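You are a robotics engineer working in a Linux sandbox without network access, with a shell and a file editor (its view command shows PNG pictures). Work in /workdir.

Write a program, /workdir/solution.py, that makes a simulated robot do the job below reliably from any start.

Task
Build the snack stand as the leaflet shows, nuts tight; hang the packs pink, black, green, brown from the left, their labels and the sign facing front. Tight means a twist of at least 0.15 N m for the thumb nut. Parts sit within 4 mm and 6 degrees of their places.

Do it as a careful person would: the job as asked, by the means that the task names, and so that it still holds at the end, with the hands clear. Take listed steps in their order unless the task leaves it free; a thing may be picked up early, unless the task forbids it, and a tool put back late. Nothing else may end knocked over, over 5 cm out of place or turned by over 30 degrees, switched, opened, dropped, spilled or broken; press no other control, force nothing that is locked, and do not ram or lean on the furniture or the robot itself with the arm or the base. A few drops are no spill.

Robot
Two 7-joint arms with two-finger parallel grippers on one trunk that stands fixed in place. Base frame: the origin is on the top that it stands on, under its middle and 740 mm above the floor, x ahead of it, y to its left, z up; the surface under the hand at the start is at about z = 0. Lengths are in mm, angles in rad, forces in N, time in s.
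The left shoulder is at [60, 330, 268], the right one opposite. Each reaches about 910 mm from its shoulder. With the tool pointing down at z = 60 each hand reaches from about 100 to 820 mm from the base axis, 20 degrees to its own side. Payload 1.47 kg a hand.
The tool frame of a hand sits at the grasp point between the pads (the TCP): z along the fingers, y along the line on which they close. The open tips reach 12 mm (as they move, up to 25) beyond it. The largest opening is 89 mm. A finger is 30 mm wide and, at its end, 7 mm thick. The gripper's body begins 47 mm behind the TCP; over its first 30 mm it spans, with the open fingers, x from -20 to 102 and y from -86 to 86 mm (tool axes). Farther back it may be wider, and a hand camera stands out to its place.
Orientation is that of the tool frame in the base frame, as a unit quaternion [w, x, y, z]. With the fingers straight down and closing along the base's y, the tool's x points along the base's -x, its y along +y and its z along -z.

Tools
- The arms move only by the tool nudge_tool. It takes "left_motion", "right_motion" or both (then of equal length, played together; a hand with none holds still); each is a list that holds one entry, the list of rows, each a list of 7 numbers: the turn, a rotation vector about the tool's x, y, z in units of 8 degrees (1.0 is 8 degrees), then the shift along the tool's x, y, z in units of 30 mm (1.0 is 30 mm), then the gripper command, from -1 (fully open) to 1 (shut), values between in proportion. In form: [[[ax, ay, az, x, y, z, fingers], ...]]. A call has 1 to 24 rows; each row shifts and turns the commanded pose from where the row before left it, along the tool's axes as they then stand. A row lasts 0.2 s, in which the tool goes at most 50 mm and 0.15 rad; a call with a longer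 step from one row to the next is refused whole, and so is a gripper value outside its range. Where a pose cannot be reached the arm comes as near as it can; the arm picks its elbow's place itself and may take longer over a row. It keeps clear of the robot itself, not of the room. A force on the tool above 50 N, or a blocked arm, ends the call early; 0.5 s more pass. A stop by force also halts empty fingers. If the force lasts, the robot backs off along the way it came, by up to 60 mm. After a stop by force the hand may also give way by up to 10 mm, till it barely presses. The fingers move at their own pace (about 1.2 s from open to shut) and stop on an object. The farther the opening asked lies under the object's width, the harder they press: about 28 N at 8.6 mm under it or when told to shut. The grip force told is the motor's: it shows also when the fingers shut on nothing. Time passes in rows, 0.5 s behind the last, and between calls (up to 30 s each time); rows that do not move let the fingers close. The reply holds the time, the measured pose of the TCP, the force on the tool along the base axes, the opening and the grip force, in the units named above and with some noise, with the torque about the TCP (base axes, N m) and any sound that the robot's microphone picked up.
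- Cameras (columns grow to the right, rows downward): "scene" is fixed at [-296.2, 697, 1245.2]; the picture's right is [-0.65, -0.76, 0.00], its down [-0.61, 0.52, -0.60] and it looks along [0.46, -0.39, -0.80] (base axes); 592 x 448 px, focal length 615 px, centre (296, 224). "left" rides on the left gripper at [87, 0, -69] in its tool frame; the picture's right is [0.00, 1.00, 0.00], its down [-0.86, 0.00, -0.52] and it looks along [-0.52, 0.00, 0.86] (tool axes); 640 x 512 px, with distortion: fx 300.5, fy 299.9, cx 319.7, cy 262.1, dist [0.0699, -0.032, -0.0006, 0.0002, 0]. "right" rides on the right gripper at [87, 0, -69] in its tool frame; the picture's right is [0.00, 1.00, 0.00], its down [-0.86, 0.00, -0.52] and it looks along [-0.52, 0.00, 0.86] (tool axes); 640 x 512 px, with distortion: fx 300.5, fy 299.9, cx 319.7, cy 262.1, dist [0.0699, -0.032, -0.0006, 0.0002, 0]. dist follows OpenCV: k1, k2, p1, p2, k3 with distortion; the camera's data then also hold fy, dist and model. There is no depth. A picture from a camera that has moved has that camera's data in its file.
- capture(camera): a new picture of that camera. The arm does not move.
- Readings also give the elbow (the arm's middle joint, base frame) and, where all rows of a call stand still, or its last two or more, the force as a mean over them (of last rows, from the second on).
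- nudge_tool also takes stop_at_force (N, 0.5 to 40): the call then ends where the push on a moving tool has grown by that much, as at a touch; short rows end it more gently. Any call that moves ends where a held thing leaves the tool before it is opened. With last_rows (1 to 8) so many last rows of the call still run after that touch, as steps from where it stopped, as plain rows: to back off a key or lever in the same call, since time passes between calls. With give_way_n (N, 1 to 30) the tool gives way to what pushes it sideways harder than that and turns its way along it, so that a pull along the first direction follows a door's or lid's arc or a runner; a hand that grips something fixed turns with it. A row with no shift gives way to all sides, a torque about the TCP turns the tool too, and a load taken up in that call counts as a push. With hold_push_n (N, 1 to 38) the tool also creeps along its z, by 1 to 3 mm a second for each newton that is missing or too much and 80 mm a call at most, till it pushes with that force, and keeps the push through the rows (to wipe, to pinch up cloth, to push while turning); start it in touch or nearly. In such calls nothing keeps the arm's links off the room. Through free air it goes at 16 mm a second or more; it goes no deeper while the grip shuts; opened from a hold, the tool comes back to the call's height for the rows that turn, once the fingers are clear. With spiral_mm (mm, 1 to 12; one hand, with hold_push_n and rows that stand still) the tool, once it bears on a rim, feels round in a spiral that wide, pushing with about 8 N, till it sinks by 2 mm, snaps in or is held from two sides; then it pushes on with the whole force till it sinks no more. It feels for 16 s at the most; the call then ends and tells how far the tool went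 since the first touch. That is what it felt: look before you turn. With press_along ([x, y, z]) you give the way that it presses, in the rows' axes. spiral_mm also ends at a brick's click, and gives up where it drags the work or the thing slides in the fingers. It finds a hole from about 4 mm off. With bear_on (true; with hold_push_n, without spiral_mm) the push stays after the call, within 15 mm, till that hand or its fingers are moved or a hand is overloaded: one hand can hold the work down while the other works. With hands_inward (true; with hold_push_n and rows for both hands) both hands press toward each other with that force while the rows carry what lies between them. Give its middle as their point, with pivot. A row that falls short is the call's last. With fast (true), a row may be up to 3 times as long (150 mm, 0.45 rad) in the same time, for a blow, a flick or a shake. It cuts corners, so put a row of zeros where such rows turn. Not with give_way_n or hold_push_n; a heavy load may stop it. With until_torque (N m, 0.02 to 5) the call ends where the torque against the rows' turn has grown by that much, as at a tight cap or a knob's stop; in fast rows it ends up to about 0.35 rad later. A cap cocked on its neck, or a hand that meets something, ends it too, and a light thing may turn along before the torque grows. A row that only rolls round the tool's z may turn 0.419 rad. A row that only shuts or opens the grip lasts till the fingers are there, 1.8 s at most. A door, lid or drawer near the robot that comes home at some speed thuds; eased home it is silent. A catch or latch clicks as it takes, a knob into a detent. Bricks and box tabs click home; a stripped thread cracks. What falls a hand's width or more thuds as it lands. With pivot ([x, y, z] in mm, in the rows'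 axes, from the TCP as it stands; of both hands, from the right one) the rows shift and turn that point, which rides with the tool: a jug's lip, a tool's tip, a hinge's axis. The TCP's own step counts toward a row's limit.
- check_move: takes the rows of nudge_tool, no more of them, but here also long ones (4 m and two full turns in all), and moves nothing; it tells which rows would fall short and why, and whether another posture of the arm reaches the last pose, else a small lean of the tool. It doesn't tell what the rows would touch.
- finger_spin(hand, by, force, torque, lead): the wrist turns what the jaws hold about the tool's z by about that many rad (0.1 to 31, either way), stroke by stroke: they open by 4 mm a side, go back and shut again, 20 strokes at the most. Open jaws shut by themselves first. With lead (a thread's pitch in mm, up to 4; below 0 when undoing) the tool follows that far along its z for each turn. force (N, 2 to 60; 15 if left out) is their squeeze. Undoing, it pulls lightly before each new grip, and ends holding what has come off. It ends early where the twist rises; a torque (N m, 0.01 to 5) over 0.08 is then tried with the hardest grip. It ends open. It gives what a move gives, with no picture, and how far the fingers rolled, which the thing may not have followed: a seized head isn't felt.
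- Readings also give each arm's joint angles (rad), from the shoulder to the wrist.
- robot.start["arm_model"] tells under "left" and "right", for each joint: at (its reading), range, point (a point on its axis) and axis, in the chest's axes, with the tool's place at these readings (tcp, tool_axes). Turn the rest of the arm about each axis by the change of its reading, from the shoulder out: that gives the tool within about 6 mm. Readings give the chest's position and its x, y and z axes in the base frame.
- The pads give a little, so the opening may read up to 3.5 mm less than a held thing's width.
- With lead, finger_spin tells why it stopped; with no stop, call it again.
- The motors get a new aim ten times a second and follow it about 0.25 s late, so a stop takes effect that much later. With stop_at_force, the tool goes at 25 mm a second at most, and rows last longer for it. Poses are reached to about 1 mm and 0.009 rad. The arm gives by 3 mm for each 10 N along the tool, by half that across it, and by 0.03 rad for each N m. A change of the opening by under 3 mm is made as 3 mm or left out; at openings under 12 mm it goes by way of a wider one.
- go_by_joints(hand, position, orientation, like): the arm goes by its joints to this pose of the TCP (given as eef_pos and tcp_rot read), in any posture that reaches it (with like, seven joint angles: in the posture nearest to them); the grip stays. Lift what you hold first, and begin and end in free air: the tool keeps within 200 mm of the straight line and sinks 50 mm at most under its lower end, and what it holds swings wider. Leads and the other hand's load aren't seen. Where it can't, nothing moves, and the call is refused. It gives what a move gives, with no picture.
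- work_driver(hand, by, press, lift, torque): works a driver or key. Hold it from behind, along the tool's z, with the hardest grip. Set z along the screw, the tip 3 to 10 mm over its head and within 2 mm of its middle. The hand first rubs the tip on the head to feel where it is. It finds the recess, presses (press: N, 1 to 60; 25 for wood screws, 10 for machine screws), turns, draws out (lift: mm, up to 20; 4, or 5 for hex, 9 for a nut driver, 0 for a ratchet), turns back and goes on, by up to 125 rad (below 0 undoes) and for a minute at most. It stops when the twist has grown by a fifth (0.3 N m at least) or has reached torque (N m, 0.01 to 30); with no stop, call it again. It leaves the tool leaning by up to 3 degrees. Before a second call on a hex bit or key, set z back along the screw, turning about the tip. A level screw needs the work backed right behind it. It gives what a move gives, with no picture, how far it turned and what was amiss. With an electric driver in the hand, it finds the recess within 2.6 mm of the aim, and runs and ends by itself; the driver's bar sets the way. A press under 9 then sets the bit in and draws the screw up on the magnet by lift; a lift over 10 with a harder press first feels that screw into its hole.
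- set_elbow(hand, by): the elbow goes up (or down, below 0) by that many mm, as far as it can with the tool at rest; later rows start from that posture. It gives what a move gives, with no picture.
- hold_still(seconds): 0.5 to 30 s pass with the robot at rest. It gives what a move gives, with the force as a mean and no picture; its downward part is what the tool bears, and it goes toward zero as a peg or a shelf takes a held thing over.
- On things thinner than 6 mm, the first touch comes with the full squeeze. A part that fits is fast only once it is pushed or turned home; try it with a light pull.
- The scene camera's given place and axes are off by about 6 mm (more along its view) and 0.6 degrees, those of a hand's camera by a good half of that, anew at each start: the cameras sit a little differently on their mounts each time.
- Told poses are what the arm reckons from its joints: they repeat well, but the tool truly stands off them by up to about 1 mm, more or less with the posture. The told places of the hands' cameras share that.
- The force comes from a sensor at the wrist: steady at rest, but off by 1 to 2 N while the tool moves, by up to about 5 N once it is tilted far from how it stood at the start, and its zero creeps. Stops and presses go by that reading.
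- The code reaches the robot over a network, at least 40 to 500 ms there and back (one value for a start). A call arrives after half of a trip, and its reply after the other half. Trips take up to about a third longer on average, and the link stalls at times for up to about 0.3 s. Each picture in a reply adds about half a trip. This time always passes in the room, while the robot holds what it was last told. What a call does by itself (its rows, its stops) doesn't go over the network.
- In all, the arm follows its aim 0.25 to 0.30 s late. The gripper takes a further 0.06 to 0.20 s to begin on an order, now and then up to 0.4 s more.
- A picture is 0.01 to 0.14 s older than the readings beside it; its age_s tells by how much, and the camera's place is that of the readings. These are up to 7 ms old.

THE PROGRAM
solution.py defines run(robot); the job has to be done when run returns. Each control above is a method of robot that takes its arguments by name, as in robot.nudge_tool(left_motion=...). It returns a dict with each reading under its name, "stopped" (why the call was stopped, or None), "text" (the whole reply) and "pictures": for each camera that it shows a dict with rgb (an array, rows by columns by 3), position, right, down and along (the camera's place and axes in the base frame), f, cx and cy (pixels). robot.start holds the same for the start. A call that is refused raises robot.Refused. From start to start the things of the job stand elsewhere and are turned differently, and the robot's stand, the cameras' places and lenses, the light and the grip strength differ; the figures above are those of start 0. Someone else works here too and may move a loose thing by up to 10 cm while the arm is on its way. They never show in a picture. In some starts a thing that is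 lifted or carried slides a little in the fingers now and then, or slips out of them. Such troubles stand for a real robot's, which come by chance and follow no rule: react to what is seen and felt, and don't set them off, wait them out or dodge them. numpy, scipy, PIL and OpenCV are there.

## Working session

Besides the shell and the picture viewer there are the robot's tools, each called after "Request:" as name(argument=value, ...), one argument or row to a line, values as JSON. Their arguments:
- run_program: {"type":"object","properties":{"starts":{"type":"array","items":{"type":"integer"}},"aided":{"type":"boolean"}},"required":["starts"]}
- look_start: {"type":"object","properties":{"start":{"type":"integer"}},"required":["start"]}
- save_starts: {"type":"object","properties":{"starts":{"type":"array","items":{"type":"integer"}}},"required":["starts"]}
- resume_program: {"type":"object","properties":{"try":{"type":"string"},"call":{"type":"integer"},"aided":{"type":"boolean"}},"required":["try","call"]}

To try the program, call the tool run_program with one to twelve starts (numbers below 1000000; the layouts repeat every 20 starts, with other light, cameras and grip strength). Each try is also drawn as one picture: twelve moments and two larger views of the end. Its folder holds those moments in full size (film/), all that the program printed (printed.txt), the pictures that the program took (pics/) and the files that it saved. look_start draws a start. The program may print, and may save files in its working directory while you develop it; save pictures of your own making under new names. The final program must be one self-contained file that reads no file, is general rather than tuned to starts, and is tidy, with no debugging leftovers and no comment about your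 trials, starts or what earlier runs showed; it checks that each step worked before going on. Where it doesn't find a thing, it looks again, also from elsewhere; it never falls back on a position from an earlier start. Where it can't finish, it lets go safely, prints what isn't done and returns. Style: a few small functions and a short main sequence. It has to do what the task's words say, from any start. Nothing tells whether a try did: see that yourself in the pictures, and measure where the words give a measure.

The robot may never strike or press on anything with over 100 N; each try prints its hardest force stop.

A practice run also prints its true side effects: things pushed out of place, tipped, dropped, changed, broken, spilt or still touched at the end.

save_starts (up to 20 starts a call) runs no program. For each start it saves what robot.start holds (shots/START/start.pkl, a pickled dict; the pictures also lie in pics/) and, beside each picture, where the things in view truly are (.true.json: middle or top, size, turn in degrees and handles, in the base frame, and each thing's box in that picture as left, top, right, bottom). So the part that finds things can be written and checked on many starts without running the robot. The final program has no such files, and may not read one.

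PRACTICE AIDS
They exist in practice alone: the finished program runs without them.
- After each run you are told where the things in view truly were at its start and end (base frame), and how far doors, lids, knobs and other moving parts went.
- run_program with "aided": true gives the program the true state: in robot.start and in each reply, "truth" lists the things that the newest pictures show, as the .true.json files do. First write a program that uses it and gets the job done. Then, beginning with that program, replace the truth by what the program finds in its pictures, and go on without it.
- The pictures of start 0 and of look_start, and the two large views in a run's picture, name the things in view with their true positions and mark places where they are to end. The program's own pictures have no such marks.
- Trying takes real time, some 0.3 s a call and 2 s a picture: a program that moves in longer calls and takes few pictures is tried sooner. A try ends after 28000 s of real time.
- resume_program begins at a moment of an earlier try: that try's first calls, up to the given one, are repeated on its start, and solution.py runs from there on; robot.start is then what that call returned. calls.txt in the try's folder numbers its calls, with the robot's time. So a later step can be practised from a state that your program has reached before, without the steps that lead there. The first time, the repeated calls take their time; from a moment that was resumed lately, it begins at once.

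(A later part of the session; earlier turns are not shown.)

```bash
cd /workdir && cat src/d_arm.py src/e_fit.py src/f_parts.py
```

```text
# ---------------------------------------------------------------- moving the arms

class Failed(Exception):
    """A step did not work out."""


class Arm:
    """One arm with its gripper and its camera."""

    def __init__(self, robot, side, reading, room):
        self.robot, self.side, self.reading, self.room = robot, side, reading, room
        self.chain = Chain(reading["arm_model"][side], frame(np.array(reading["chest axes"]).T, reading["chest position"]))
        self.aim, self.asked = self.pose, self.width
        self.mount, self.other, self.narrowest = MOUNT, None, -np.inf

    @property
    def pose(self):
        w, x, y, z = self.reading[self.side + "_tcp_rot"]
        return frame(Rotation.from_quat([x, y, z, w]).as_matrix(), self.reading[self.side + "_eef_pos"])

    @property
    def here(self):
        """The pose as measured in place and as asked in turn: the wrist's small error of turn outlasts straight moves."""
        return frame(self.aim[:3, :3], self.pose[:3, 3])

    @property
    def joints(self):
        return np.array(self.reading[self.side + "_joint angles"])

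    @property
    def width(self):
        return self.reading[self.side + "_grip_width"]

    @property
    def force(self):
        return np.array(self.reading[self.side + "_ft_force"])

    @property
    def torque(self):
        return np.array(self.reading[self.side + "_wrist_torque"])

    def call(self, control, **arguments):
        """Runs a control of the robot and tells why it stopped, if it did."""
        self.reading.update(getattr(self.robot, control)(**arguments))
        return self.reading["stopped"]

    def feel(self):
        """Notices when the hand has lost what it held."""
        if self.width < self.narrowest:
            self.narrowest = -np.inf
            for thing in (thing for thing in self.room if self in thing.grips):
                thing.rest = thing.pose
                del thing.grips[self]
            raise Failed(f"it slipped from the {self.side} hand")

    def capture(self):
        screens = [(thing, thing.pose, thing.solids) for thing in self.room if thing.pose is not None and thing.shape[0][0]]
        screens.append((None, self.other.pose, finger_solids(self.other.width)))
        data = self.robot.capture(camera=self.side)["pictures"][self.side]
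        return Picture(data, self.pose[:3, 3], self.width, self.mount, screens)

    def move(self, pose, step=30.0, **options):
        return move({self: pose}, step, **options)

    def grip(self, opening):
        play({self: [(self.aim, opening)]})

    def balls(self):
        """The hand and what it holds, in the tool frame."""
        return np.vstack([placed(thing.grips[self], thing.balls()) for thing in self.room if self in thing.grips]
                         + [hand_balls(self.width)])

    def gaps(self, joints):
        """The clearance of each posture to the room, the other arm and the arm's own column and shoulder."""
        balls = self.chain.balls(joints, self.balls())
        other = self.other.chain.balls(self.other.joints[None], self.other.balls())[0]
        other = other[(other[:, 3] > 5) | (np.arange(len(other)) % 5 == 0)]
        housing = norm(balls[:, 9:, :3] - balls[:, :1, :3]) - balls[:, 9:, 3] - balls[:, :1, 3] - 16
        return np.min([clearance(self.room, balls).min(1), housing.min(1), apart(balls[:, 9:], self.chain.column),
                       apart(balls, np.vstack([other + (0, 0, 0, 15), self.other.chain.column]))], 0)

    def choices(self, pose, then=(), least_slack=0.04):
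        """Postures for the pose, best first, from which the straight moves to the next poses work too."""
        start = joints = self.chain.postures(pose)
        if not len(start):
            return start
        good, slack = self.gaps(start) > 3, self.chain.slack(start)
        for before, after in zip((pose, *then), then):
            for point in between(before, after, stages(before, after, 30.0)):
                joints, reached = self.chain.solve(point, joints)
                slack, good = np.minimum(slack, self.chain.slack(joints)), good & reached
            good &= clearance(self.room, self.chain.balls(joints, np.zeros((0, 4)))).min(1) > 3
        cost = (np.abs(start[:, 2]) + 0.3 * np.abs(start[:, 4]) + 0.25 * np.abs(start - self.joints).sum(1)
                + 8 * np.maximum(0, 0.3 - slack))
        order = np.argsort(cost)
        return start[order[(good & (slack > least_slack))[order]]]

    def is_clear(self, start, end, margin, upright):
        """Whether the straight way in joint space is free, and keeps the tool's lean where that is asked."""
        way = np.linspace(start, end, int(np.abs(end - start).max() / 0.05) + 3)
        tools = self.chain.forward(way)[0]
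        leans = np.degrees(np.arccos(np.clip(-tools[:, 2, 2], -1, 1)))
        if upright and leans.max() > leans[[0, -1]].max() + 20:
            return False
        from_ends = np.minimum(norm(tools[:, :3, 3] - tools[0, :3, 3]), norm(tools[:, :3, 3] - tools[-1, :3, 3]))
        needed = np.minimum(margin, self.gaps(way[[0, -1]]).min() - 1.5 + 0.15 * from_ends)
        return all((self.gaps(way[k::4]) >= needed[k::4]).all() for k in (2, 0, 1, 3) if k < len(way))

    def raised(self, joints):
        """Some free postures like this one with the hand higher."""
        pose, found = self.chain.forward(joints[None])[0][0], []
        for height in range(60, 301, 60):
            (joints,), (reached,) = self.chain.solve(shift(z=height) @ pose, [joints])
            if not reached or self.chain.slack(joints) < 0.02:
                break
            found += [joints] if self.gaps(joints[None])[0] > 5 else []
        return found

    def route(self, goal, margin, upright):
        """Postures that lead to the goal through free air, or None. Ways are grown from both ends till two of them meet."""
        def clear(start, end):
            return self.is_clear(start, end, margin, upright)

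        outward = [[self.joints]] + [[self.joints, up] for up in self.raised(self.joints) if clear(self.joints, up)]
        inward = [[goal]] + [[up, goal] for up in self.raised(goal) if clear(up, goal)]
        for i, j in sorted(np.ndindex(len(outward), len(inward)), key=sum):
            if clear(outward[i][-1], inward[j][0]):
                return outward[i][1:] + inward[j]
        dice = np.random.default_rng(0)
        for spread in np.linspace(0.2, 1, 200):
            first, last = (ways[dice.integers(len(ways))] for ways in (outward, inward))
            via = first[-1] + dice.uniform() * (last[0] - first[-1])
            pose = frame(at=dice.normal(0, 110 * spread, 3)) @ self.chain.forward(via[None])[0][0]
            (via,), (reached,) = self.chain.solve(pose, [via + dice.normal(0, 0.4 * spread, 7)])
            if reached and self.chain.slack(via) > 0.1 and self.gaps(via[None])[0] > margin:
                there, onward = clear(first[-1], via), clear(via, last[0])
                if there and onward:
                    return first[1:] + [via] + last
                outward += [first + [via]] * there
                inward += [[via] + last] * onward
        return None

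    def swing(self, goal, pose=None):
        """Goes to a posture by the joints, in legs short enough for the robot to accept them."""
        start = self.joints
        tools, span = self.chain.forward(np.linspace(start, goal, 9))[0], np.abs(goal - start).max()
        bulge = tools[:, :3, 3] - np.linspace(tools[0, :3, 3], tools[-1, :3, 3], 9)
        if pose is None and span < 0.03:
            return
        if norm(bulge).max() < 130 and tools[:, 2, 3].min() > tools[[0, -1], 2, 3].min() - 30:
            end = tools[-1] if pose is None else pose
            x, y, z, w = map(float, Rotation.from_matrix(end[:3, :3]).as_quat())
            try:
                stopped = self.call("go_by_joints", hand=self.side, position=end[:3, 3].tolist(),
                                    orientation=[w, x, y, z], like=goal.tolist())
            except self.robot.Refused:
                if span < 0.25:
                    raise
            else:
                self.aim = self.pose if stopped else end
                if stopped:
                    raise Failed(stopped)
                return self.feel()
        self.swing((start + goal) / 2)
        self.swing(goal, pose)

    def travel(self, pose, then=(), upright=False):
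        """Goes to the pose through free air, in a posture that suits the moves after it. Tells whether it could."""
        for goal in self.choices(pose, then)[:5]:
            legs = self.route(goal, 15.0, upright)
            if legs:
                try:
                    for leg in legs[:-1]:
                        self.swing(leg)
                    self.swing(goal, pose)
                    return True
                except self.robot.Refused:
                    continue
        return False


def nearest_on(way, pose):
    """The pose on a way of straight pieces that is nearest to this one."""
    found = []
    for start, end in zip(way, way[1:]):
        piece, got = (np.r_[other[:3, 3] - start[:3, 3], untwist(inv(start) @ other)[3:]] for other in (end, pose))
        piece *= np.clip(piece @ got / max(piece @ piece, 1e-6), 0 if found else -20, 1)
        found.append((norm(got - piece), frame(at=piece[:3]) @ start @ twist(np.r_[0, 0, 0, piece[3:]])))
    return min(found, key=lambda entry: entry[0])[1]


def play(motions, **options):
    """Plays each arm's (pose, opening) steps as rows, together. Tells why they stopped, where the options ask for a stop."""
    leader = next(iter(motions))
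    for first in range(0, len(motions[leader]), 24):
        ways, rows = {}, {}
        for arm, steps in motions.items():
            poses, openings = zip(*steps[first:first + 24])
            ways[arm], arm.asked = (arm.aim, *poses), openings[-1]
            changes = np.array([untwist(inv(before) @ after) for before, after in zip(ways[arm], poses)])
            rows[arm.side + "_motion"] = [np.c_[changes[:, 3:] / 8, changes[:, :3] / 30, 1 - np.array(openings) / 44.5].tolist()]
        stopped = leader.call("nudge_tool", **rows, **options)
        for arm, way in ways.items():
            arm.aim = nearest_on(way, arm.pose) if stopped else way[-1]
            off = untwist(inv(arm.aim) @ arm.pose)
            if norm(off[:3]) > 2.5 + 0.5 * norm(arm.force) or norm(off[3:]) > 1.5 + 3 * norm(arm.torque):
                note("re-based", off)
                arm.aim = arm.pose
        for arm in ways:
            arm.feel()
        if stopped and not options:
            raise Failed(stopped)
        if stopped:
            return stopped
    return None


def move(goals, step=30.0, **options):
    """Moves hands straight to their goals, together."""
    count = max(stages(arm.aim, goal, step) for arm, goal in goals.items())
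    return play({arm: [(pose, arm.asked) for pose in between(arm.aim, goal, count)] for arm, goal in goals.items()}, **options)


def viewing(target, distance, yaw, lean=0.0, above=15.0):
    """The tool pose whose camera sees the target clear of the fingers, along a ray that leans so far from the plumb."""
    pose = pointing((0, 0, 0), yaw, 31.1 - above - lean)
    ray = flat((0, 0, 0), yaw)[:3, :3] @ (np.sin(np.radians(lean)), 0, -np.cos(np.radians(lean)))
    return frame(pose[:3, :3], np.asarray(target) - distance * ray - apply(pose, MOUNT[:3, 3]))


# ---------------------------------------------------------------- finding things in pictures

PAINTS = {  # the tint that falls at its outline; its ranges of red / green, blue / green and brightness (the table: 1)
    "red": ((2, -4, 2), (2.3, 30), (0.5, 2.2), (0.15, 1.2)),
    "pink": ((2.5, -5, 2.5), (1.9, 3.3), (1.05, 1.6), (0.35, 1.1)),
    "green": ((-2, 4, -3), (0.2, 0.7), (0.1, 0.6), (0.25, 1.0)),
    "brown": ((0, -1.5, -2.5), (1.35, 1.85), (0.45, 0.75), (0.25, 0.56)),
    "black": ((-1.5, -1.5, -1.5), (0.85, 1.3), (0.72, 1.2), (0.0, 0.33)),
    "dark": ((-1.5, -1.5, -1.5), (0.85, 1.25), (0.75, 1.2), (0.0, 0.6)),
    "teak": ((4, -1, -3), (1.33, 1.7), (0.52, 0.82), (0.5, 1.2)),
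    "pine": ((3, 0, -3), (1.12, 1.32), (0.55, 0.85), (0.6, 1.8)),
    "orange": ((3, -1, -4), (1.45, 2.0), (0.1, 0.52), (0.45, 1.4)),
    "white": ((0, 0, 3), (0.9, 1.1), (0.88, 1.1), (1.28, 3.0)),
    "light": ((1, 1, 1),),
    "any": (None,),
}


def mask_of(picture, paint):
    """Two layers: the pixels of that paint, and those that the fingers and the fitted parts leave free."""
    if paint not in picture.masks:
        smooth = cv2.GaussianBlur(picture.even, (0, 0), 0.8) + 0.01
        values = (smooth[..., 0] / smooth[..., 1], smooth[..., 2] / smooth[..., 1], smooth.mean(2))
        mask = np.all([(low < value) & (value < high) for value, (low, high) in zip(values, PAINTS[paint][1:])], 0)
        free = cv2.copyMakeBorder(np.ones(np.subtract(mask.shape, 2), np.uint8), 1, 1, 1, 1, cv2.BORDER_CONSTANT)
        covers = [apply(picture.tool, solid.corners) for solid in finger_solids(picture.opening)[1:]]
        covers += [apply(pose, solid.corners) for thing, pose, solids in picture.screens if thing and thing.fitted
                   for solid in solids if apply(inv(picture.pose) @ pose, solid.corners)[:, 2].min() > 50]
        for corners in covers:
            hull = cv2.convexHull(picture.pixels(corners).round().astype(np.int32))
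            cv2.fillConvexPoly(free, hull, 0)
            cv2.polylines(free, [hull], True, 0, 5)
        picture.masks[paint] = np.dstack([mask * free, free]).astype(np.float32)
    return picture.masks[paint]


TABLE = np.dstack(np.meshgrid(np.arange(60.0, 680, 2), np.arange(-700.0, 700, 2), indexing="ij"))


def blobs(pictures, paint, heights, lengths, share=0.52):
    """Poses on the table, y along the length, where that share of the pictures has a patch of the paint at such a height.

    Small things may touch each other, so their overlong patches give several poses."""
    plan, small = np.zeros(TABLE.shape[:2], np.uint8), lengths[0] < 40
    for height in heights:
        points = np.dstack([TABLE, np.full(TABLE.shape[:2], height)])
        votes = sum((sample(mask_of(picture, paint), picture.pixels(points)) for picture in pictures), 0 * TABLE)
        plan |= votes[..., 0] > np.maximum(share * votes[..., 1], 0.8)
    plan, found = cv2.morphologyEx(plan, cv2.MORPH_CLOSE, np.ones((3, 3) if small else (9, 9))), []
    for contour in cv2.findContours(plan, cv2.RETR_EXTERNAL, cv2.CHAIN_APPROX_NONE)[0]:
        (x, y), size, angle = cv2.minAreaRect(TABLE[contour[:, 0, 1], contour[:, 0, 0]].astype(np.float32))
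        if lengths[0] < max(size) < lengths[1] * (2.5 if small else 1):
            middle, more = flat((x, y, 0), (angle + 90 * (size[0] > size[1]) + 90) % 180 - 90), int(max(size) / lengths[1])
            found += [middle @ shift(y=k * (max(size) / 2 - 12) / max(more, 1)) for k in range(-more, more + 1)]
    return found


def visible_outline(thing, pose, picture, spacing):
    """For each paint of the thing, the points of its outline (own frame) that show, and their normals in the picture."""
    eye = apply(inv(pose), picture.pose[:3, 3])
    spacing *= max(min(norm(solid.corners - eye).min() for solid in thing.solids), 80) / picture.focal[0]
    for paint, solids in (entry for entry in thing.shape if entry[0]):
        points, outward = (np.vstack(column) for column in zip(*(solid.outline(eye, spacing) for solid in solids)))
        beside, far = points + outward * norm(points - eye)[:, None] / picture.focal[0], norm(points - eye)
        world, pixels = apply(pose, beside), picture.pixels(apply(pose, points))
        rays = unit(world - picture.pose[:3, 3])
        shows = (rays @ picture.pose[:3, 2] > 0.58) & (np.abs(pixels - (320, 256)) < (312, 248)).all(1)
        for solid in thing.solids:
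            shows &= solid.entry(eye, beside) > (1e6 if solid in solids else 1 - 2.5 / far)
        for owner, place, screens in picture.screens if shows.any() else ():
            back = inv(place)
            start = apply(back, picture.pose[:3, 3])
            for solid in () if owner and owner.name == thing.name else screens:
                way = place[:3, :3] @ (solid.middle - start)
                if (rays @ way).max() ** 2 > way @ way - solid.radius ** 2:
                    shows &= solid.entry(start, apply(back, world)) > 1 - 2 / far
        if shows.any():
            yield paint, points[shows], unit(picture.pixels(world[shows]) - pixels[shows])


def fit(thing, prior, pictures, slack, about=np.eye(4), reaches=(6, 4, 2.5, 2), spacing=3.0):
    """The pose near the prior whose outline matches the pictures, and the share of the outline that is then found.

    slack tells how far the prior may be off (mm, degrees), along and about the axes of a frame on the thing."""
    def changed(six):
        return prior @ about @ twist(six) @ inv(about)

    change, score = np.zeros(7), 0.0
    firmness = np.diag(1 / np.r_[slack, 0.3] ** 2)
    for reach in reaches:
        pose, slopes, gaps, weights = changed(change), [], [], []
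        nearby = [changed(change + 0.05 * step) for step in np.eye(7)[:6]]
        for picture in pictures:
            for paint, points, normals in visible_outline(thing, pose, picture, spacing):
                pixels = picture.pixels(apply(pose, points))
                offsets, steps = find_edges(picture.even, pixels, normals, reach, PAINTS[paint][0])
                moved = picture.pixels([apply(other, points) for other in nearby])
                slopes.append(np.c_[((moved - pixels) * normals).sum(2).T / 0.05, np.ones(len(points))])
                gaps.append(offsets + slopes[-1][:, :6] @ change[:6])
                weights.append(np.clip((steps - 0.15) / 0.6, 0, 1))
        if sum(map(len, gaps)) < 8:
            return prior, 0.0
        slopes, gaps, weights = np.vstack(slopes), np.concatenate(gaps), np.concatenate(weights)
        for scale in np.array([1, 0.6, 0.4, 0.3, 0.3]) * reach:
            trust = weights / (1 + ((gaps - slopes @ change) / scale) ** 2) ** 2
            change = np.linalg.solve((slopes.T * trust) @ slopes + firmness, slopes.T @ (trust * gaps))
        score = (weights * np.exp(-0.5 * (gaps - slopes @ change) ** 2)).sum() / (len(gaps) + 8)
    return changed(change), score


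def best_fit(thing, guesses, pictures, slack, about=np.eye(4)):
    """The best of the fits that begin at the guesses."""
    rough = sorted((fit(thing, guess, pictures, slack, about, (10, 6, 3), 6.0) for guess in guesses), key=lambda found: -found[1])
    return max([fit(thing, pose, pictures, slack, about) for pose, _ in rough[:4]] + [(np.eye(4), 0.0)],
               key=lambda found: found[1])


# ---------------------------------------------------------------- the parts (x to the back, y to the left, z up)

SOCKETS = [shift(22.5, y, 36) for y in (190, -190)]
HOLES = [shift(0, y, 0) for y in (190, -190)]
NOTCHES = [shift(0, y, 2.7) for y in (129, 43, -43, -129)]
SLOT = shift(20.55, 0, 8)
POST_STANDS = [shift(0, y, 4) for y in (32, -32)]

SOCKET = [("any", [disc(0, 0, 0, 13)]), ("dark", [disc(0, 0, 0.1, 8.1)])]
BASE = [("teak", [box(-55, 55, -215, 215, 0, 22)]), ("dark", mirrored(disc(22.5, 190, 36, 8.1)))]
BOARD = [("pine", [box(-246, 21, -65, 65, 0, 4), box(-21, 21, -65, 65, 4, 30), box(-67, -61, -60, 60, 4, 30),
                   box(-142, -136, -60, 60, 4, 30)])]
STUD = joined(rod((0, 0, 172), (0, 0, 190.5), 3), disc(0, 0, 193, 2.1))
POST = [("any", [rod((0, 0, 0), (0, 0, 172), 8), STUD]), ("any", [disc(0, 0, 172.1, 8)])]
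RAIL_BLOCKS = [box(-2.9, 2.9, -34, 34, 0, 28)] + mirrored(
    box(-2.9, 2.9, 52, 120, 0, 28), box(-2.9, 2.9, 138, 170, 0, 28), box(-13.8, 13.8, 170, 205.8, 0, 8),
    box(15.4, 25.7, 148, 166, 0, 30), box(2.9, 15.4, 148, 166, 0, 8))
RAIL = [("white", [box(-2.9, 2.9, -170, 170, 0, 22), *RAIL_BLOCKS]), ("light", [lid(block) for block in RAIL_BLOCKS]),
        ("dark", mirrored(disc(0, 190, 8.1, 3.4)))]
SIGN = [("orange", [box(-2, 2, -161, 161, 0, 90)])]
NUT = [("dark", [rod((0, 0, 0), (0, 0, 12), 12.8)]), ("black", [disc(0, 0, 12.1, 3)])]
CHEEK = joined(box(3.7, 7.3, -8.3, 8.3, 3, 19.3), box(5.6, 7.3, -8.3, 8.3, 0, 19.3))
PRONG = [rod((-7.3, 0, 7.9), (-41, 0, 7.9), 1.4, 10), rod((-41, 0, 7.9), (-50, 0, 14.2), 1.4, 10)]
HOOK = [("red", [box(-7.3, 7.3, -8.3, 8.3, 19.3, 30.6)] + mirrored(CHEEK, flip=(-1, 1, 1))), ("any", PRONG)]
LEAFLET = [("white", [box(0, 3, -210, 210, 0, 297)])]
WALLS = [(None, [box(-200, 900, -900, 900, -100, 0), box(680, 900, -900, 900, 0, 1200), box(430, 900, -900, 900, 730, 1200),
                 box(-65, 60, -55, 55, 0, 130), box(-60, 40, -35, 35, 0, 800), box(-80, 160, -70, 70, 760, 1100)])]


def pack_shape(paint):
    """A pack, from the middle of the hole in its header."""
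    return [(paint, [box(-1.5, 1.5, -37.7, 37.7, -21, 11.5)]), ("any", [rod((-0.1, 0, 0), (0.1, 0, 0), 6.7)]),
            (None, [joined(box(-1, 1, -37, 37, -133, -23), box(-17, 17, -30, 30, -125, -60))])]
```

```bash
cd /workdir && cat src/g_find.py src/h_hands.py
```

```text
# ---------------------------------------------------------------- finding the parts

LEVEL = (15, 15, 0.03, 0.01, 0.01, 5)
AROUND = (-90, 90, 0, 180, -135, 135, -45, 45)
BOTH_WAYS = (np.eye(4), turn(Z, 180))
HOOK_LIES = [turn(Z, yaw) @ shift(z=height) @ lie @ shift(z=-15.3) for yaw in range(0, 360, 30) for lie, height in (
    (np.eye(4), 15.3), (turn(X, 90), 8.3), (turn(X, -90), 8.3), (turn(Y, 90), 7.3), (turn(X, 180), 15.3))]
OVERVIEWS = {"left": (((320, 170), 20), ((330, 280), 130), ((330, 290), -90)),
             "right": (((330, -60), 0), ((330, -280), -90), ((350, -220), 180))}


class Part(Thing):
    """A thing to look for: at which heights and how long its paint shows, and the ways in which it may lie there."""

    def __init__(self, name, shape, heights=(), lengths=(0, 0), ways=(), slack=LEVEL, grasps=()):
        super().__init__(name, shape)
        self.heights, self.lengths, self.ways, self.slack = heights, lengths, ways, slack
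        self.grasps, self.origin, self.goal, self.misses, self.score = grasps, None, None, [], 0.0
        corners = np.vstack([solid.corners for solid in shape[0][1]])
        self.core = (corners.min(0) + corners.max(0)) / 2

    @property
    def middle(self):
        return apply(self.pose, self.core)

    def spots(self, pictures, share=0.52):
        return blobs(pictures, self.shape[0][0], self.heights, self.lengths, share)

    def spot(self, pictures):
        """Takes its pose from the pictures, if they show it, and tells whether they do."""
        for share in (0.52, 0.3):
            guesses = [spot @ way for spot in self.spots(pictures, share) for way in self.ways]
            pose, score = best_fit(self, guesses, pictures, self.slack)
            note(self.name, "spot", len(guesses), pose, score)
            if score > 0.55:
                rivals = [pose @ inv(self.ways[0]) @ way for way in self.ways[:2]]
                self.rest, _ = best_fit(self, rivals, pictures, self.slack)
                return True
        return False

    def check(self, pictures, slack, about=np.eye(4)):
        """Refines its pose from the pictures, which have to show it where it was."""
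        pose, score = fit(self, self.rest, pictures, slack, about, (10, 6, 4, 2.5, 2))
        note(self.name, "check", pose, score, untwist(inv(self.rest) @ pose))
        if score < 0.42:
            raise Failed(f"the {self.name} is not where it was")
        self.rest = pose


def look(arm, target, distance=230.0, lean=25.0, yaws=AROUND, count=2):
    """Pictures of the target from different sides; from farther off and lower down where the arm can't get so near."""
    taken = {}
    for (farther, lower_down), yaw in itertools.product(((0, 0), (60, 15)), yaws):
        if len(taken) < count and all(abs(wrap(yaw - other)) > 80 for other in taken) \
                and arm.travel(viewing(target, distance + farther, yaw, lean + lower_down)):
            taken[yaw] = arm.capture()
    return list(taken.values())


def park(*arms):
    """Takes arms out of the way. One that is hemmed in waits for the other."""
    def parked(arm):
        side = np.sign(arm.chain.points[0][1])
        pose = pointing((160, 330 * side, 600), -120 * side)
        return norm((arm.aim - pose)[:3, 3]) < 10 or arm.travel(pose)

    for arm in arms:
        if not (parked(arm) or arm.other.asked > 0 and parked(arm.other) and parked(arm)):
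            raise Failed(f"the {arm.side} arm finds no free way back")


def overview(arm, turned=0.0):
    """Pictures of the arm's half of the table. The first ones also tell how the camera sits on the hand."""
    arm.grip(89)
    pictures = [picture for (x, y), yaw in OVERVIEWS[arm.side] for picture in look(
        arm, (x, y, 0), 470, 0, yaw + turned + np.array([0, 30, -30, 60, -60]), 1)]
    if arm.mount is MOUNT and len(pictures) > 1:
        arm.grip(14)
        arm.mount = calibrate([pictures[-1], arm.capture()], pictures)
        arm.grip(89)
    park(arm)
    return pictures


# ---------------------------------------------------------------- taking, carrying and letting go

IN_HAND = (1.5, 0.4, 1.5, 1.0, 3, 1.0)
SPARE = 10.0


def grasp_at(point, width, yaw=0.0, pitch=0.0):
    """The tool pose that has the middle of its fingertips at the point, when the jaws are that far apart."""
    return pointing(point, yaw, pitch) @ shift(z=-tip_reach(width))


def pinches(height, face, width, yaws, pitches, spared=()):
    """Ways to pinch a part about a height on its z, by a face (half width, half height): cost, width and the tool's pose."""
    patch = np.array(list(itertools.product(np.linspace(-face[0], face[0], 9), [0], np.linspace(-face[1], face[1], 9))))
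    found = []
    for pitch, aside, depth in itertools.product(pitches, range(-12, 13, 3), np.arange(-4.5, 10, 1.5)):
        pad = pointing((0, 0, 0), 0, pitch) @ shift(aside, 0, depth)
        x, _, z = apply(inv(pad), patch).T
        share = np.mean((np.abs(x) < 14) & (z < 0))
        if share > 0.25 and all(abs(x) > 19 or z > 3 for x, _, z in (apply(inv(pad), (0, 0, up - height)) for up in spared)):
            found += [(1 / share + abs(aside) / 10, width, flat(height * Z, yaw) @ pad @ shift(z=-tip_reach(width))) for yaw in yaws]
    return found


def leaning(tools):
    """For each tool pose, a cost for its lean; infinite where that is too much."""
    lean = np.degrees(np.arccos(np.clip(-tools[:, 2, 2], -1, 1)))
    return np.where((lean < 57) & (np.abs(tools[:, 2, 1]) < 0.55), lean / 12, np.inf)


def crowding(arm, part, tools, widths):
    """For each tool pose at a part, a cost for its lean and the open hand's lack of room; infinite where it won't do."""
    others, costs = [thing for thing in arm.room if thing is not part and thing.name != "clutter"], leaning(tools)
    hands = {width: hand_balls(width + SPARE) for width in set(widths)}
    balls = np.array([placed(tool, hands[width]) for tool, width in zip(tools, widths)])
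    costs[apart(balls, np.vstack([arm.chain.column, arm.other.chain.column])) < 4] = np.inf
    for height in (-0.5, 5, 12, 25, 45, 70):
        left = np.isfinite(costs)
        if left.any():
            gaps = clearance(others, balls[left] + (0, 0, height, 0)).min(1)
            costs[left] += np.where(gaps > 0.9, 0.1 * np.maximum(0, 5 - gaps) ** 2 * (height > 0), np.inf)
    return costs


def approach(pose):
    """The poses by which a hand comes to a grasp: high over it, just short of it, and there."""
    return shift(z=max(45, 98 - pose[2, 3])) @ pose, shift(z=25) @ pose, pose


def plan_grasp(arm, part, goals, skew=0.0, rise=0.0, lead=np.eye(4)):
    """A good grasp with which the arm can bring the part to one of the goals: the grasp, its width and that goal.

    With skew the hand comes turned by so many degrees, and the jaws set the part square.
    The part has to rise by so much as it is taken, and the lead, a pose in the goal's frame, has to be in reach too."""
    def reaches(tool, rise=0.0):
        key, (high, *rest) = tuple(np.round(tool[:3] / (0.1, 0.1, 0.1, 60)).flat), approach(tool)
        if key not in hopeless and not len(arm.choices(high, rest + [shift(z=rise) @ tool], 0.06)):
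            hopeless.add(key)
        return key not in hopeless

    costs, widths, grasps = map(np.array, zip(*part.grasps))
    tools, hopeless = part.rest @ grasps @ turn(Z, skew), set()
    costs += sum(6 * (norm(((tools - missed) / (1, 1, 1, 30)).reshape(-1, 16)) < 1) for missed in part.misses)
    order = np.argsort(costs + leaning(tools))[:np.isfinite(leaning(tools)).sum()]
    for batch in (order[first:first + 300] for first in range(0, len(order), 300)):
        totals = costs[batch] + crowding(arm, part, tools[batch], widths[batch])
        for k in filter(lambda k: reaches(tools[k], rise), batch[np.argsort(totals)[:np.isfinite(totals).sum()]]):
            ends = crowding(arm, part, np.array(goals) @ grasps[k], [widths[k]] * len(goals))
            for j in np.argsort(ends, kind="stable")[:np.isfinite(ends).sum()]:
                if reaches(goals[j] @ grasps[k]) and reaches(goals[j] @ lead @ grasps[k]):
                    return grasps[k], widths[k], goals[j]
    return None


def take(part, grasps, width, opening, slack, later=()):
    """Grips the part with each of these hands at its grasp (in the part's frame), after a last look from above."""
    part.rest, seen = part.pose, {}
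    for arm, grasp in grasps.items():
        arm.grip(opening)
        high, *rest = approach(part.rest @ grasp)
        if not arm.travel(high, rest + [part.rest @ change @ grasp for change in later]):
            part.misses.append(rest[-1])
            raise Failed(f"the {arm.side} hand can't reach the {part.name}")
    for arm, grasp in grasps.items():
        part.check([arm.capture()], slack, frame(part.rest[:3, :3].T, part.core))
        seen[arm] = approach(part.rest @ grasp)
    if not any(move({arm: poses[k] for arm, poses in seen.items()}, step, stop_at_force=6) for k, step in ((1, 5), (2, 3))):
        play({arm: [(arm.aim, 0)] for arm in grasps})
        if all(-2 < arm.width - width < 2 for arm in grasps):
            part.origin = part.origin if part.grips else part.rest
            for arm, grasp in grasps.items():
                part.grips[arm], arm.narrowest = inv(grasp), width - 2
            return
        play({arm: [(arm.aim, opening)] for arm in grasps})
    part.misses += [poses[2] for poses in seen.values()]
    move({arm: poses[0] for arm, poses in seen.items()}, 12)
    raise Failed(f"the {part.name} was missed")


def carry(part, goal, step=20.0, **options):
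    """Moves the hands that hold the part so that it goes straight to the goal."""
    start = part.pose
    count = max(stages(arm.aim, goal @ inv(start) @ arm.aim, step, step / 5) for arm in part.grips)
    return play({arm: [(pose @ inv(start) @ arm.aim, arm.asked) for pose in between(start, goal, count)]
                 for arm in part.grips}, **options)


def bring(part, goals, *then):
    """Takes a part in one hand through free air to the first of the goals that works; the moves after it are in its frame."""
    (arm, grip), = part.grips.items()
    if not any(arm.travel(goal @ inv(grip), [goal @ change @ inv(grip) for change in then], upright=True) for goal in goals):
        raise Failed(f"there is no free way for the {part.name}")


def actual(part, arm=None):
    """Where a held part is, by the measured place of (one of) its hands."""
    arm = arm or next(iter(part.grips))
    return arm.here @ part.grips[arm]


def regard(arm, part, pictures=None):
    """Measures how the part sits in the hand, also where it has slid. Gives the pictures."""
    pictures, about, held = pictures or [arm.capture()], inv(part.grips[arm]), actual(part, arm)
    pose, score = fit(part, held, pictures, IN_HAND, about, (5, 3, 2, 2))
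    note(part.name, "in hand", pose, score, untwist(inv(held @ about) @ pose @ about))
    if score < 0.7:
        slid = [held @ about @ twist((x, 0, z, 0, angle, 0)) @ inv(about)
                for x in (-5, 0, 5) for z in (-4, 0, 4, 8, 12) for angle in (-12, 0, 12)]
        other, better = best_fit(part, slid, pictures, 2 * np.array(IN_HAND), about)
        note(part.name, "slid?", other, better, untwist(inv(held @ about) @ other @ about))
        pose = other if better > score + 0.15 else pose
    part.grips[arm] = inv(arm.here) @ pose
    return pictures


def lower(part, goal, force):
    """Lowers a held part to the goal, or till it bears with that force. Tells how far over the goal it then is."""
    end = shift(z=-0.55 * force) @ goal
    carry(part, end, np.clip(norm((end - part.pose)[:3, 3]) / 23, 1, 5), stop_at_force=force)
    return actual(part)[2, 3] - goal[2, 3]


def feel_height(part, rest):
    """Lowers a part onto something where it would have that pose at rest. The touch tells how deep it sits in the hand."""
    (arm, _), = part.grips.items()
    error = lower(part, shift(z=-4) @ rest, 3) - 4
    note("felt", error)
    part.grips[arm] = inv(arm.here) @ shift(z=-error) @ actual(part)


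def enter(part, goals, depth):
    """Tries one goal after the other, each that deep in an opening, till the part goes in. Gives the one that worked."""
    for goal in goals:
        carry(part, shift(z=max(depth + 2, (part.pose - goal)[2, 3])) @ goal)
        left = lower(part, goal, 3.5)
        note("enter", left)
        if left < depth / 2:
            return goal
        carry(part, shift(z=3) @ part.pose)
    raise Failed(f"the {part.name} doesn't go in")


def press_home(part, seat, force):
    left = lower(part, seat, force)
    note("home", left)
    if abs(left) > 2.8:
        raise Failed(f"the {part.name} doesn't go home")


def dither(goal, x, y, count=13):
    """Poses to try in turn: the goal, then others by steps of x and y along its axes."""
    steps = itertools.product(range(-4, 5) if x else [0], range(-4, 5) if y else [0])
    return [goal @ shift(i * x, j * y) for i, j in sorted(steps, key=norm)[:count]]


def let_go(part, opening, away=60.0):
    """Opens the hands that hold the part and raises them."""
    hands, part.rest, part.grips = list(part.grips), actual(part), {}
    for arm in hands:
        arm.narrowest = -np.inf
    play({arm: [(arm.aim, opening)] for arm in hands})
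    move({arm: shift(z=away) @ arm.aim for arm in hands}, 12)


def verify(part, seat, arms, slack, limits=(3, 3, 3, 6, 6, 6)):
    """Checks that pictures show the part at its seat, if need be from other sides, and counts it as fitted."""
    part.fitted = False
    for attempt in range(3):
        part.rest, yaws = seat, np.array(AROUND) + 30 * attempt
        pictures = look(arms[0], part.middle, 280, 45, yaws) if attempt else [arm.capture() for arm in arms]
        with contextlib.suppress(Failed):
            part.check(pictures, slack)
            if (np.abs(untwist(inv(seat) @ part.rest)) < limits).all():
                part.fitted = True
                return
    raise Failed(f"the {part.name} doesn't sit as it should")
```

```bash
cd /workdir && cat src/i_job.py
```

```text
# ---------------------------------------------------------------- the job

STANDING = (2.5, 1.5, 0.3, 0.05, 0.5, 0.4)
POST_GRASPS = [(abs(wrap(yaw)) / 200, 16.0, grasp_at((0, 0, 143), 16, yaw, pitch) @ shift(z=-back)) for yaw in range(0, 360, 30)
               for pitch, back in ((0, 0), (-15, 0), (15, 0), (-30, 0), (-45, 0), (-45, 5))]
NUT_GRASPS = pinches(6, (3.5, 5.5), 25.6, range(0, 360, 20), range(-36, 37, 12))
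HOOK_GRASPS = (pinches(24, (7, 6.5), 16.6, (0, 180), range(-135, 136, 15))
               + pinches(23, (8, 7.5), 14.6, (90, -90), range(-135, 136, 15), [7.9]))
PACK_WAYS = [flat(136.5 * Z, yaw) for yaw in range(-45, 46, 15)]
PACK_GRASPS = [(0.5 + side / 2 + (7 - depth) / 2, 3.0, shift(0, 25 * side, -depth) @ turn(X, -lean * side) @ grasp_at((0, 0, 0), 3, yaw))
               for side in (1, -1) for lean in range(0, 41, 5) for yaw in (90, -90) for depth in (7, 3, -1)]


class Job:
    """The two arms and all that stands around them."""

    def __init__(self, robot):
        self.base = Part("base", BASE, [20], (380, 470), BOTH_WAYS)
        self.board = Part("parts board", BOARD, [4], (240, 320), [way @ turn(Z, 90) @ shift(112) for way in BOTH_WAYS])
        self.rail = Part("rail", RAIL, [30], (360, 470), [shift(0, y, 14) @ way for y in (0, -20, 20) for way in BOTH_WAYS])
        self.sign = Part("sign", SIGN, [85], (250, 440), [shift(z=5)], (15, 15, 0.1, 0.01, 3, 5))
        self.leaflet = Part("leaflet", LEAFLET, [10], (400, 650), [shift(x, y, 6) @ turn(Y, 30) for x in (-95, -70)
                                                                   for y in (-60, -40, -20, 0)], (20, 20, 1, 1, 2, 3))
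        self.posts = [Part("post", POST, grasps=POST_GRASPS) for _ in SOCKETS]
        self.nuts = [Part("thumb nut", NUT, [12], (16, 40), dither(shift(z=2), 7, 7, 9), (6, 6, 3, 8, 8, 1), NUT_GRASPS) for _ in HOLES]
        self.hooks = [Part("hook", HOOK, [10, 20, 30], (8, 38), [shift(z=2 + 3 * (lie[2, 2] > 0.5)) @ lie for lie in HOOK_LIES], (8, 8, 8, 15, 15, 15), HOOK_GRASPS) for _ in NOTCHES]
        self.packs = [Part(paint + " pack", pack_shape(paint), [143], (55, 100), PACK_WAYS, (8, 8, 1, 1, 1, 8), PACK_GRASPS)
                      for paint in ("pink", "black", "green", "brown")]
        self.side_wall = Thing("side wall", [(None, [box(-500, 900, -400, 0, 0, 1200)])], shift(y=-520))
        self.clutter = Thing("clutter", [(None, [box(130, 680, -700, 700, -300, 0)])], shift(z=215))
        self.walls = Thing("walls", WALLS, np.eye(4))
        self.room = [self.walls, self.side_wall, self.clutter, self.base, self.board, self.rail, self.sign,
                     self.leaflet, *self.posts, *self.nuts, *self.hooks, *self.packs]
        self.parts = [*self.posts, self.rail, *self.nuts, *self.hooks, *self.packs, self.sign]
        self.letdowns, self.surveys, self.troubles, reading = [], 0, (Failed, robot.Refused), dict(robot.start)
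        self.left, self.right = self.arms = [Arm(robot, side, reading, self.room) for side in ("left", "right")]
        self.left.other, self.right.other = self.right, self.left


def lettering(sign, pictures):
    """How strongly print shows on the sign's front, in the picture that has the best view of it."""
    row, found = apply(sign.rest, [[(-2, y, z) for z in range(52, 75, 3)] for y in range(-90, 91)]), []
    for picture in pictures:
        pixels = picture.pixels(row)
        if apply(inv(sign.rest), picture.pose[:3, 3])[0] < -50 and sample(mask_of(picture, "orange"), pixels)[..., 1].all():
            bright = sample(picture.even, pixels).mean((1, 2))
            found.append(np.std(bright[5:] - bright[:-5]) / bright.mean())
    return max(found, default=np.inf)


def search(parts, views):
    """Takes one set of pictures after the other till each of the parts has a place. Gives the last set."""
    for pictures in views:
        parts = [part for part in parts if not part.fitted and not part.spot(pictures) and part.rest is None]
        if not parts:
            return pictures
    raise Failed(f"the {parts[0].name} is not to be seen")


def table_views(job):
    for _ in range(4):
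        job.surveys += 1
        yield overview(job.left, 25 * job.surveys - 25) + overview(job.right, 25 * job.surveys - 25)


def tray_views(job, pictures):
    """Close pictures of the packs, wherever the wide ones show their paints."""
    for turned in (0, 20, -20, 45):
        spots = [spot[:3, 3] for pack in job.packs if not pack.fitted for spot in pack.spots(pictures)
                 if spot[1, 3] < job.base.rest[1, 3] - 230]
        if spots:
            middle = np.mean(spots, 0) + 130 * Z
            job.side_wall.rest = shift(y=min(job.side_wall.rest[1, 3], middle[1] - 200))
            yield look(job.right, middle, 280 + turned, 40, turned + np.array([180, 0, 150, 30, -150, -30]))
        pictures = overview(job.right, turned + 15)
        yield pictures


def survey(job):
    """Finds the parts on the table. What is already built goes with the base."""
    before, job.clutter.rest = job.base.rest, shift(z=215)
    pictures = search((job.base, job.board, job.rail, job.sign, job.leaflet), table_views(job))
    if before is None and lettering(job.sign, pictures) < 0.06:
        job.sign.rest, job.sign.ways = job.sign.rest @ turn(Z, 180), [way @ turn(Z, 180) for way in job.sign.ways]
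    if before is not None and norm((job.base.rest - before)[:3, 3]) > 5:
        for part in (part for part in job.parts if part.fitted):
            part.rest = job.base.rest @ inv(before) @ part.rest
    for post, stand in zip(job.posts, POST_STANDS):
        post.rest = post.rest if post.fitted else job.board.rest @ stand
    round_up(job, pictures)
    if not job.packs[-1].fitted:
        search(job.packs, tray_views(job, pictures[-3:]))
        park(job.right)
    job.clutter.rest = shift(z=58)


# ---------------------------------------------------------------- posts, rail and sign

def set_post(job, post, place):
    arm, socket = job.left, Part("socket", SOCKET)
    socket.rest = job.base.rest @ place
    if not post.grips:
        post.check(look(arm, apply(post.rest, (0, 0, 170)), 200, 25, (-90, 0, 90)), (2, 2, 0.5, 1, 1, 0.1))
        goals = [flat(socket.rest[:3, 3] + 15 * Z, yaw) for yaw in sorted(range(-180, 180, 30), key=abs)]
        if not (plan := plan_grasp(arm, post, goals)):
            raise Failed("there is no room to grasp the post")
        grasp, width, post.goal = plan
        take(post, {arm: grasp}, width, 32, (1, 1, 0.3, 0.5, 0.5, 0.1))
        carry(post, shift(z=70) @ post.pose, 8)
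    bring(post, [shift(z=30) @ post.goal @ turn(Z, yaw) for yaw in (0, -30, 30)], shift(z=-75))
    carry(post, shift(z=-30) @ post.pose, 5, stop_at_force=5)
    socket.check(regard(arm, post), (3, 3, 0.1, 0.1, 0.1, 0.1))
    goal = enter(post, dither(flat(socket.rest[:3, 3] - 7 * Z, yaw_of(post.pose)), 0.8, 0.8), 7)
    press_home(post, shift(z=-23) @ goal, 8)
    let_go(post, 30)
    verify(post, flat(socket.rest[:3, 3] - 30 * Z), [arm], (1, 1, 1, 0.5, 0.5, 0.1), (4, 4, 3, 3, 3, 9))


def lift_long(job, part, seat, height, width):
    """Takes the rail or the sign in both hands, the right way round, and holds it just behind and over its seat."""
    sides = np.sign(seat[1, 1]) * np.array([1, -1])
    grasps = {arm: grasp_at((0, 95 * side, height), width, -90 * side) for arm, side in zip(job.arms, sides)}
    aside, slack = seat @ shift(32, 0, 34), (3, 3, 0.3, 0.03, 2, 1)
    if not part.grips:
        raised = shift(z=215 - part.rest[2, 3]) @ part.rest
        if part.rest[1, 1] * seat[1, 1] > 0:
            take(part, grasps, width, 14, slack, [inv(part.rest) @ pose for pose in (raised, aside)])
        else:
            take(part, {job.left: grasps[job.left]}, width, 14, slack, [inv(part.rest) @ raised])
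        carry(part, shift(z=32) @ part.pose, 4)
        carry(part, shift(z=215 - part.pose[2, 3]) @ part.pose)
    if len(part.grips) == 1:
        free = next(arm for arm in job.arms if arm not in part.grips)
        park(free)
        meeting = shift(30, 0, 30) @ aside
        bring(part, [meeting], inv(meeting) @ seat)
        regard(free.other, part)
        carry(part, meeting)
        take(part, {free: grasps[free]}, width, 14, slack, [inv(meeting) @ seat])
    carry(part, shift(z=max(0, (aside - part.pose)[2, 3])) @ part.pose)
    carry(part, aside)


def bridge(job, part, seat, half, depth, marks, step):
    """Lowers a long part by that depth into a seat at each of its ends, the left one first. Gives its pose there.

    For each hand, a mark is a part that shows where the seat is, the seat's point on it and how far that part may be off."""
    def spanning(left, right, at, side):
        along = unit(left - right) * facing
        back = unit(np.cross(along, Z))
        return frame(np.c_[back, along, np.cross(back, along)], at - side * facing * half * along)

    def near(point, x, y):
        return [pose[:3, 3] for pose in dither(frame(seat[:3, :3], point), x, y, 21)]

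    facing, rims = np.sign(seat[1, 1]), []
    for arm, side, (mark, point, slack) in zip(job.arms, (1, -1), marks):
        mark.check(regard(arm, part), slack)
        rims.append(apply(mark.rest, point))
    for k, (arm, side) in enumerate(zip(job.arms, (1, -1))):
        end = (0, side * facing * half, 0)
        rims[k] = np.r_[(rims[k] + apply(actual(part), end) - apply(actual(part, arm), end))[:2], seat[2, 3] + depth]
    (left, right), inward = rims, 0 if step[1] else 3
    note("rims", left, right, norm(left - right))
    goal = enter(part, [spanning(left, right + 9 * Z, end - 7 * Z, 1) @ shift(y=-inward * facing) for end in near(left, *step)], 7)
    left = apply(goal, (0, facing * half, -9))
    goal = enter(part, [spanning(left, end - 7 * Z, end - 7 * Z, -1) for end in near(right, step[0], 1.0)], 7)
    seat = flat(np.r_[goal[:2, 3], seat[2, 3]], yaw_of(goal))
    carry(part, shift(z=depth - 16) @ seat, 2, stop_at_force=8)
    press_home(part, seat, 8)
    return seat


def set_rail(job, rail):
    seat = job.base.rest @ shift(22.5, 0, 178)
    lift_long(job, rail, seat, 16.5, 5.8)
    posts = sorted(job.posts, key=lambda post: -post.rest[1, 3])
    marks = [(post, (0, 0, 193), (1.5, 1.5, 0.2, 0.7, 0.7, 0.1)) for post in posts]
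    seat = bridge(job, rail, seat, 190, 21, marks, (1.2, 1.2))
    let_go(rail, 20)
    verify(rail, seat, job.arms, (2, 2, 2, 0.5, 2, 0.5), (4, 4, 3, 1, 6, 2))


def set_sign(job, sign):
    """Sets the sign in the clips, leaning on their backs. Once there it stays: the loose stand would come up with it."""
    seat = job.rail.rest @ SLOT
    if sign.grips or norm((sign.rest - seat)[:3, 3]) > 20:
        park(*(arm for arm in job.arms if not sign.grips))
        lift_long(job, sign, seat, 72, 4)
        ends = [apply(SLOT, (0, 161 * side * np.sign(seat[1, 1]), 22)) for side in (1, -1)]
        seat = bridge(job, sign, seat, 161, 22, [(job.rail, end, STANDING) for end in ends], (0.6, 0))
        carry(sign, sign.pose @ turn(Y, 3), 2, stop_at_force=4)
        let_go(sign, 20)
    verify(sign, seat @ turn(Y, 1.5), job.arms, (0.2, 1, 0.2, 0.03, 2, 0.05), (4, 4, 3, 1, 6, 2))
```

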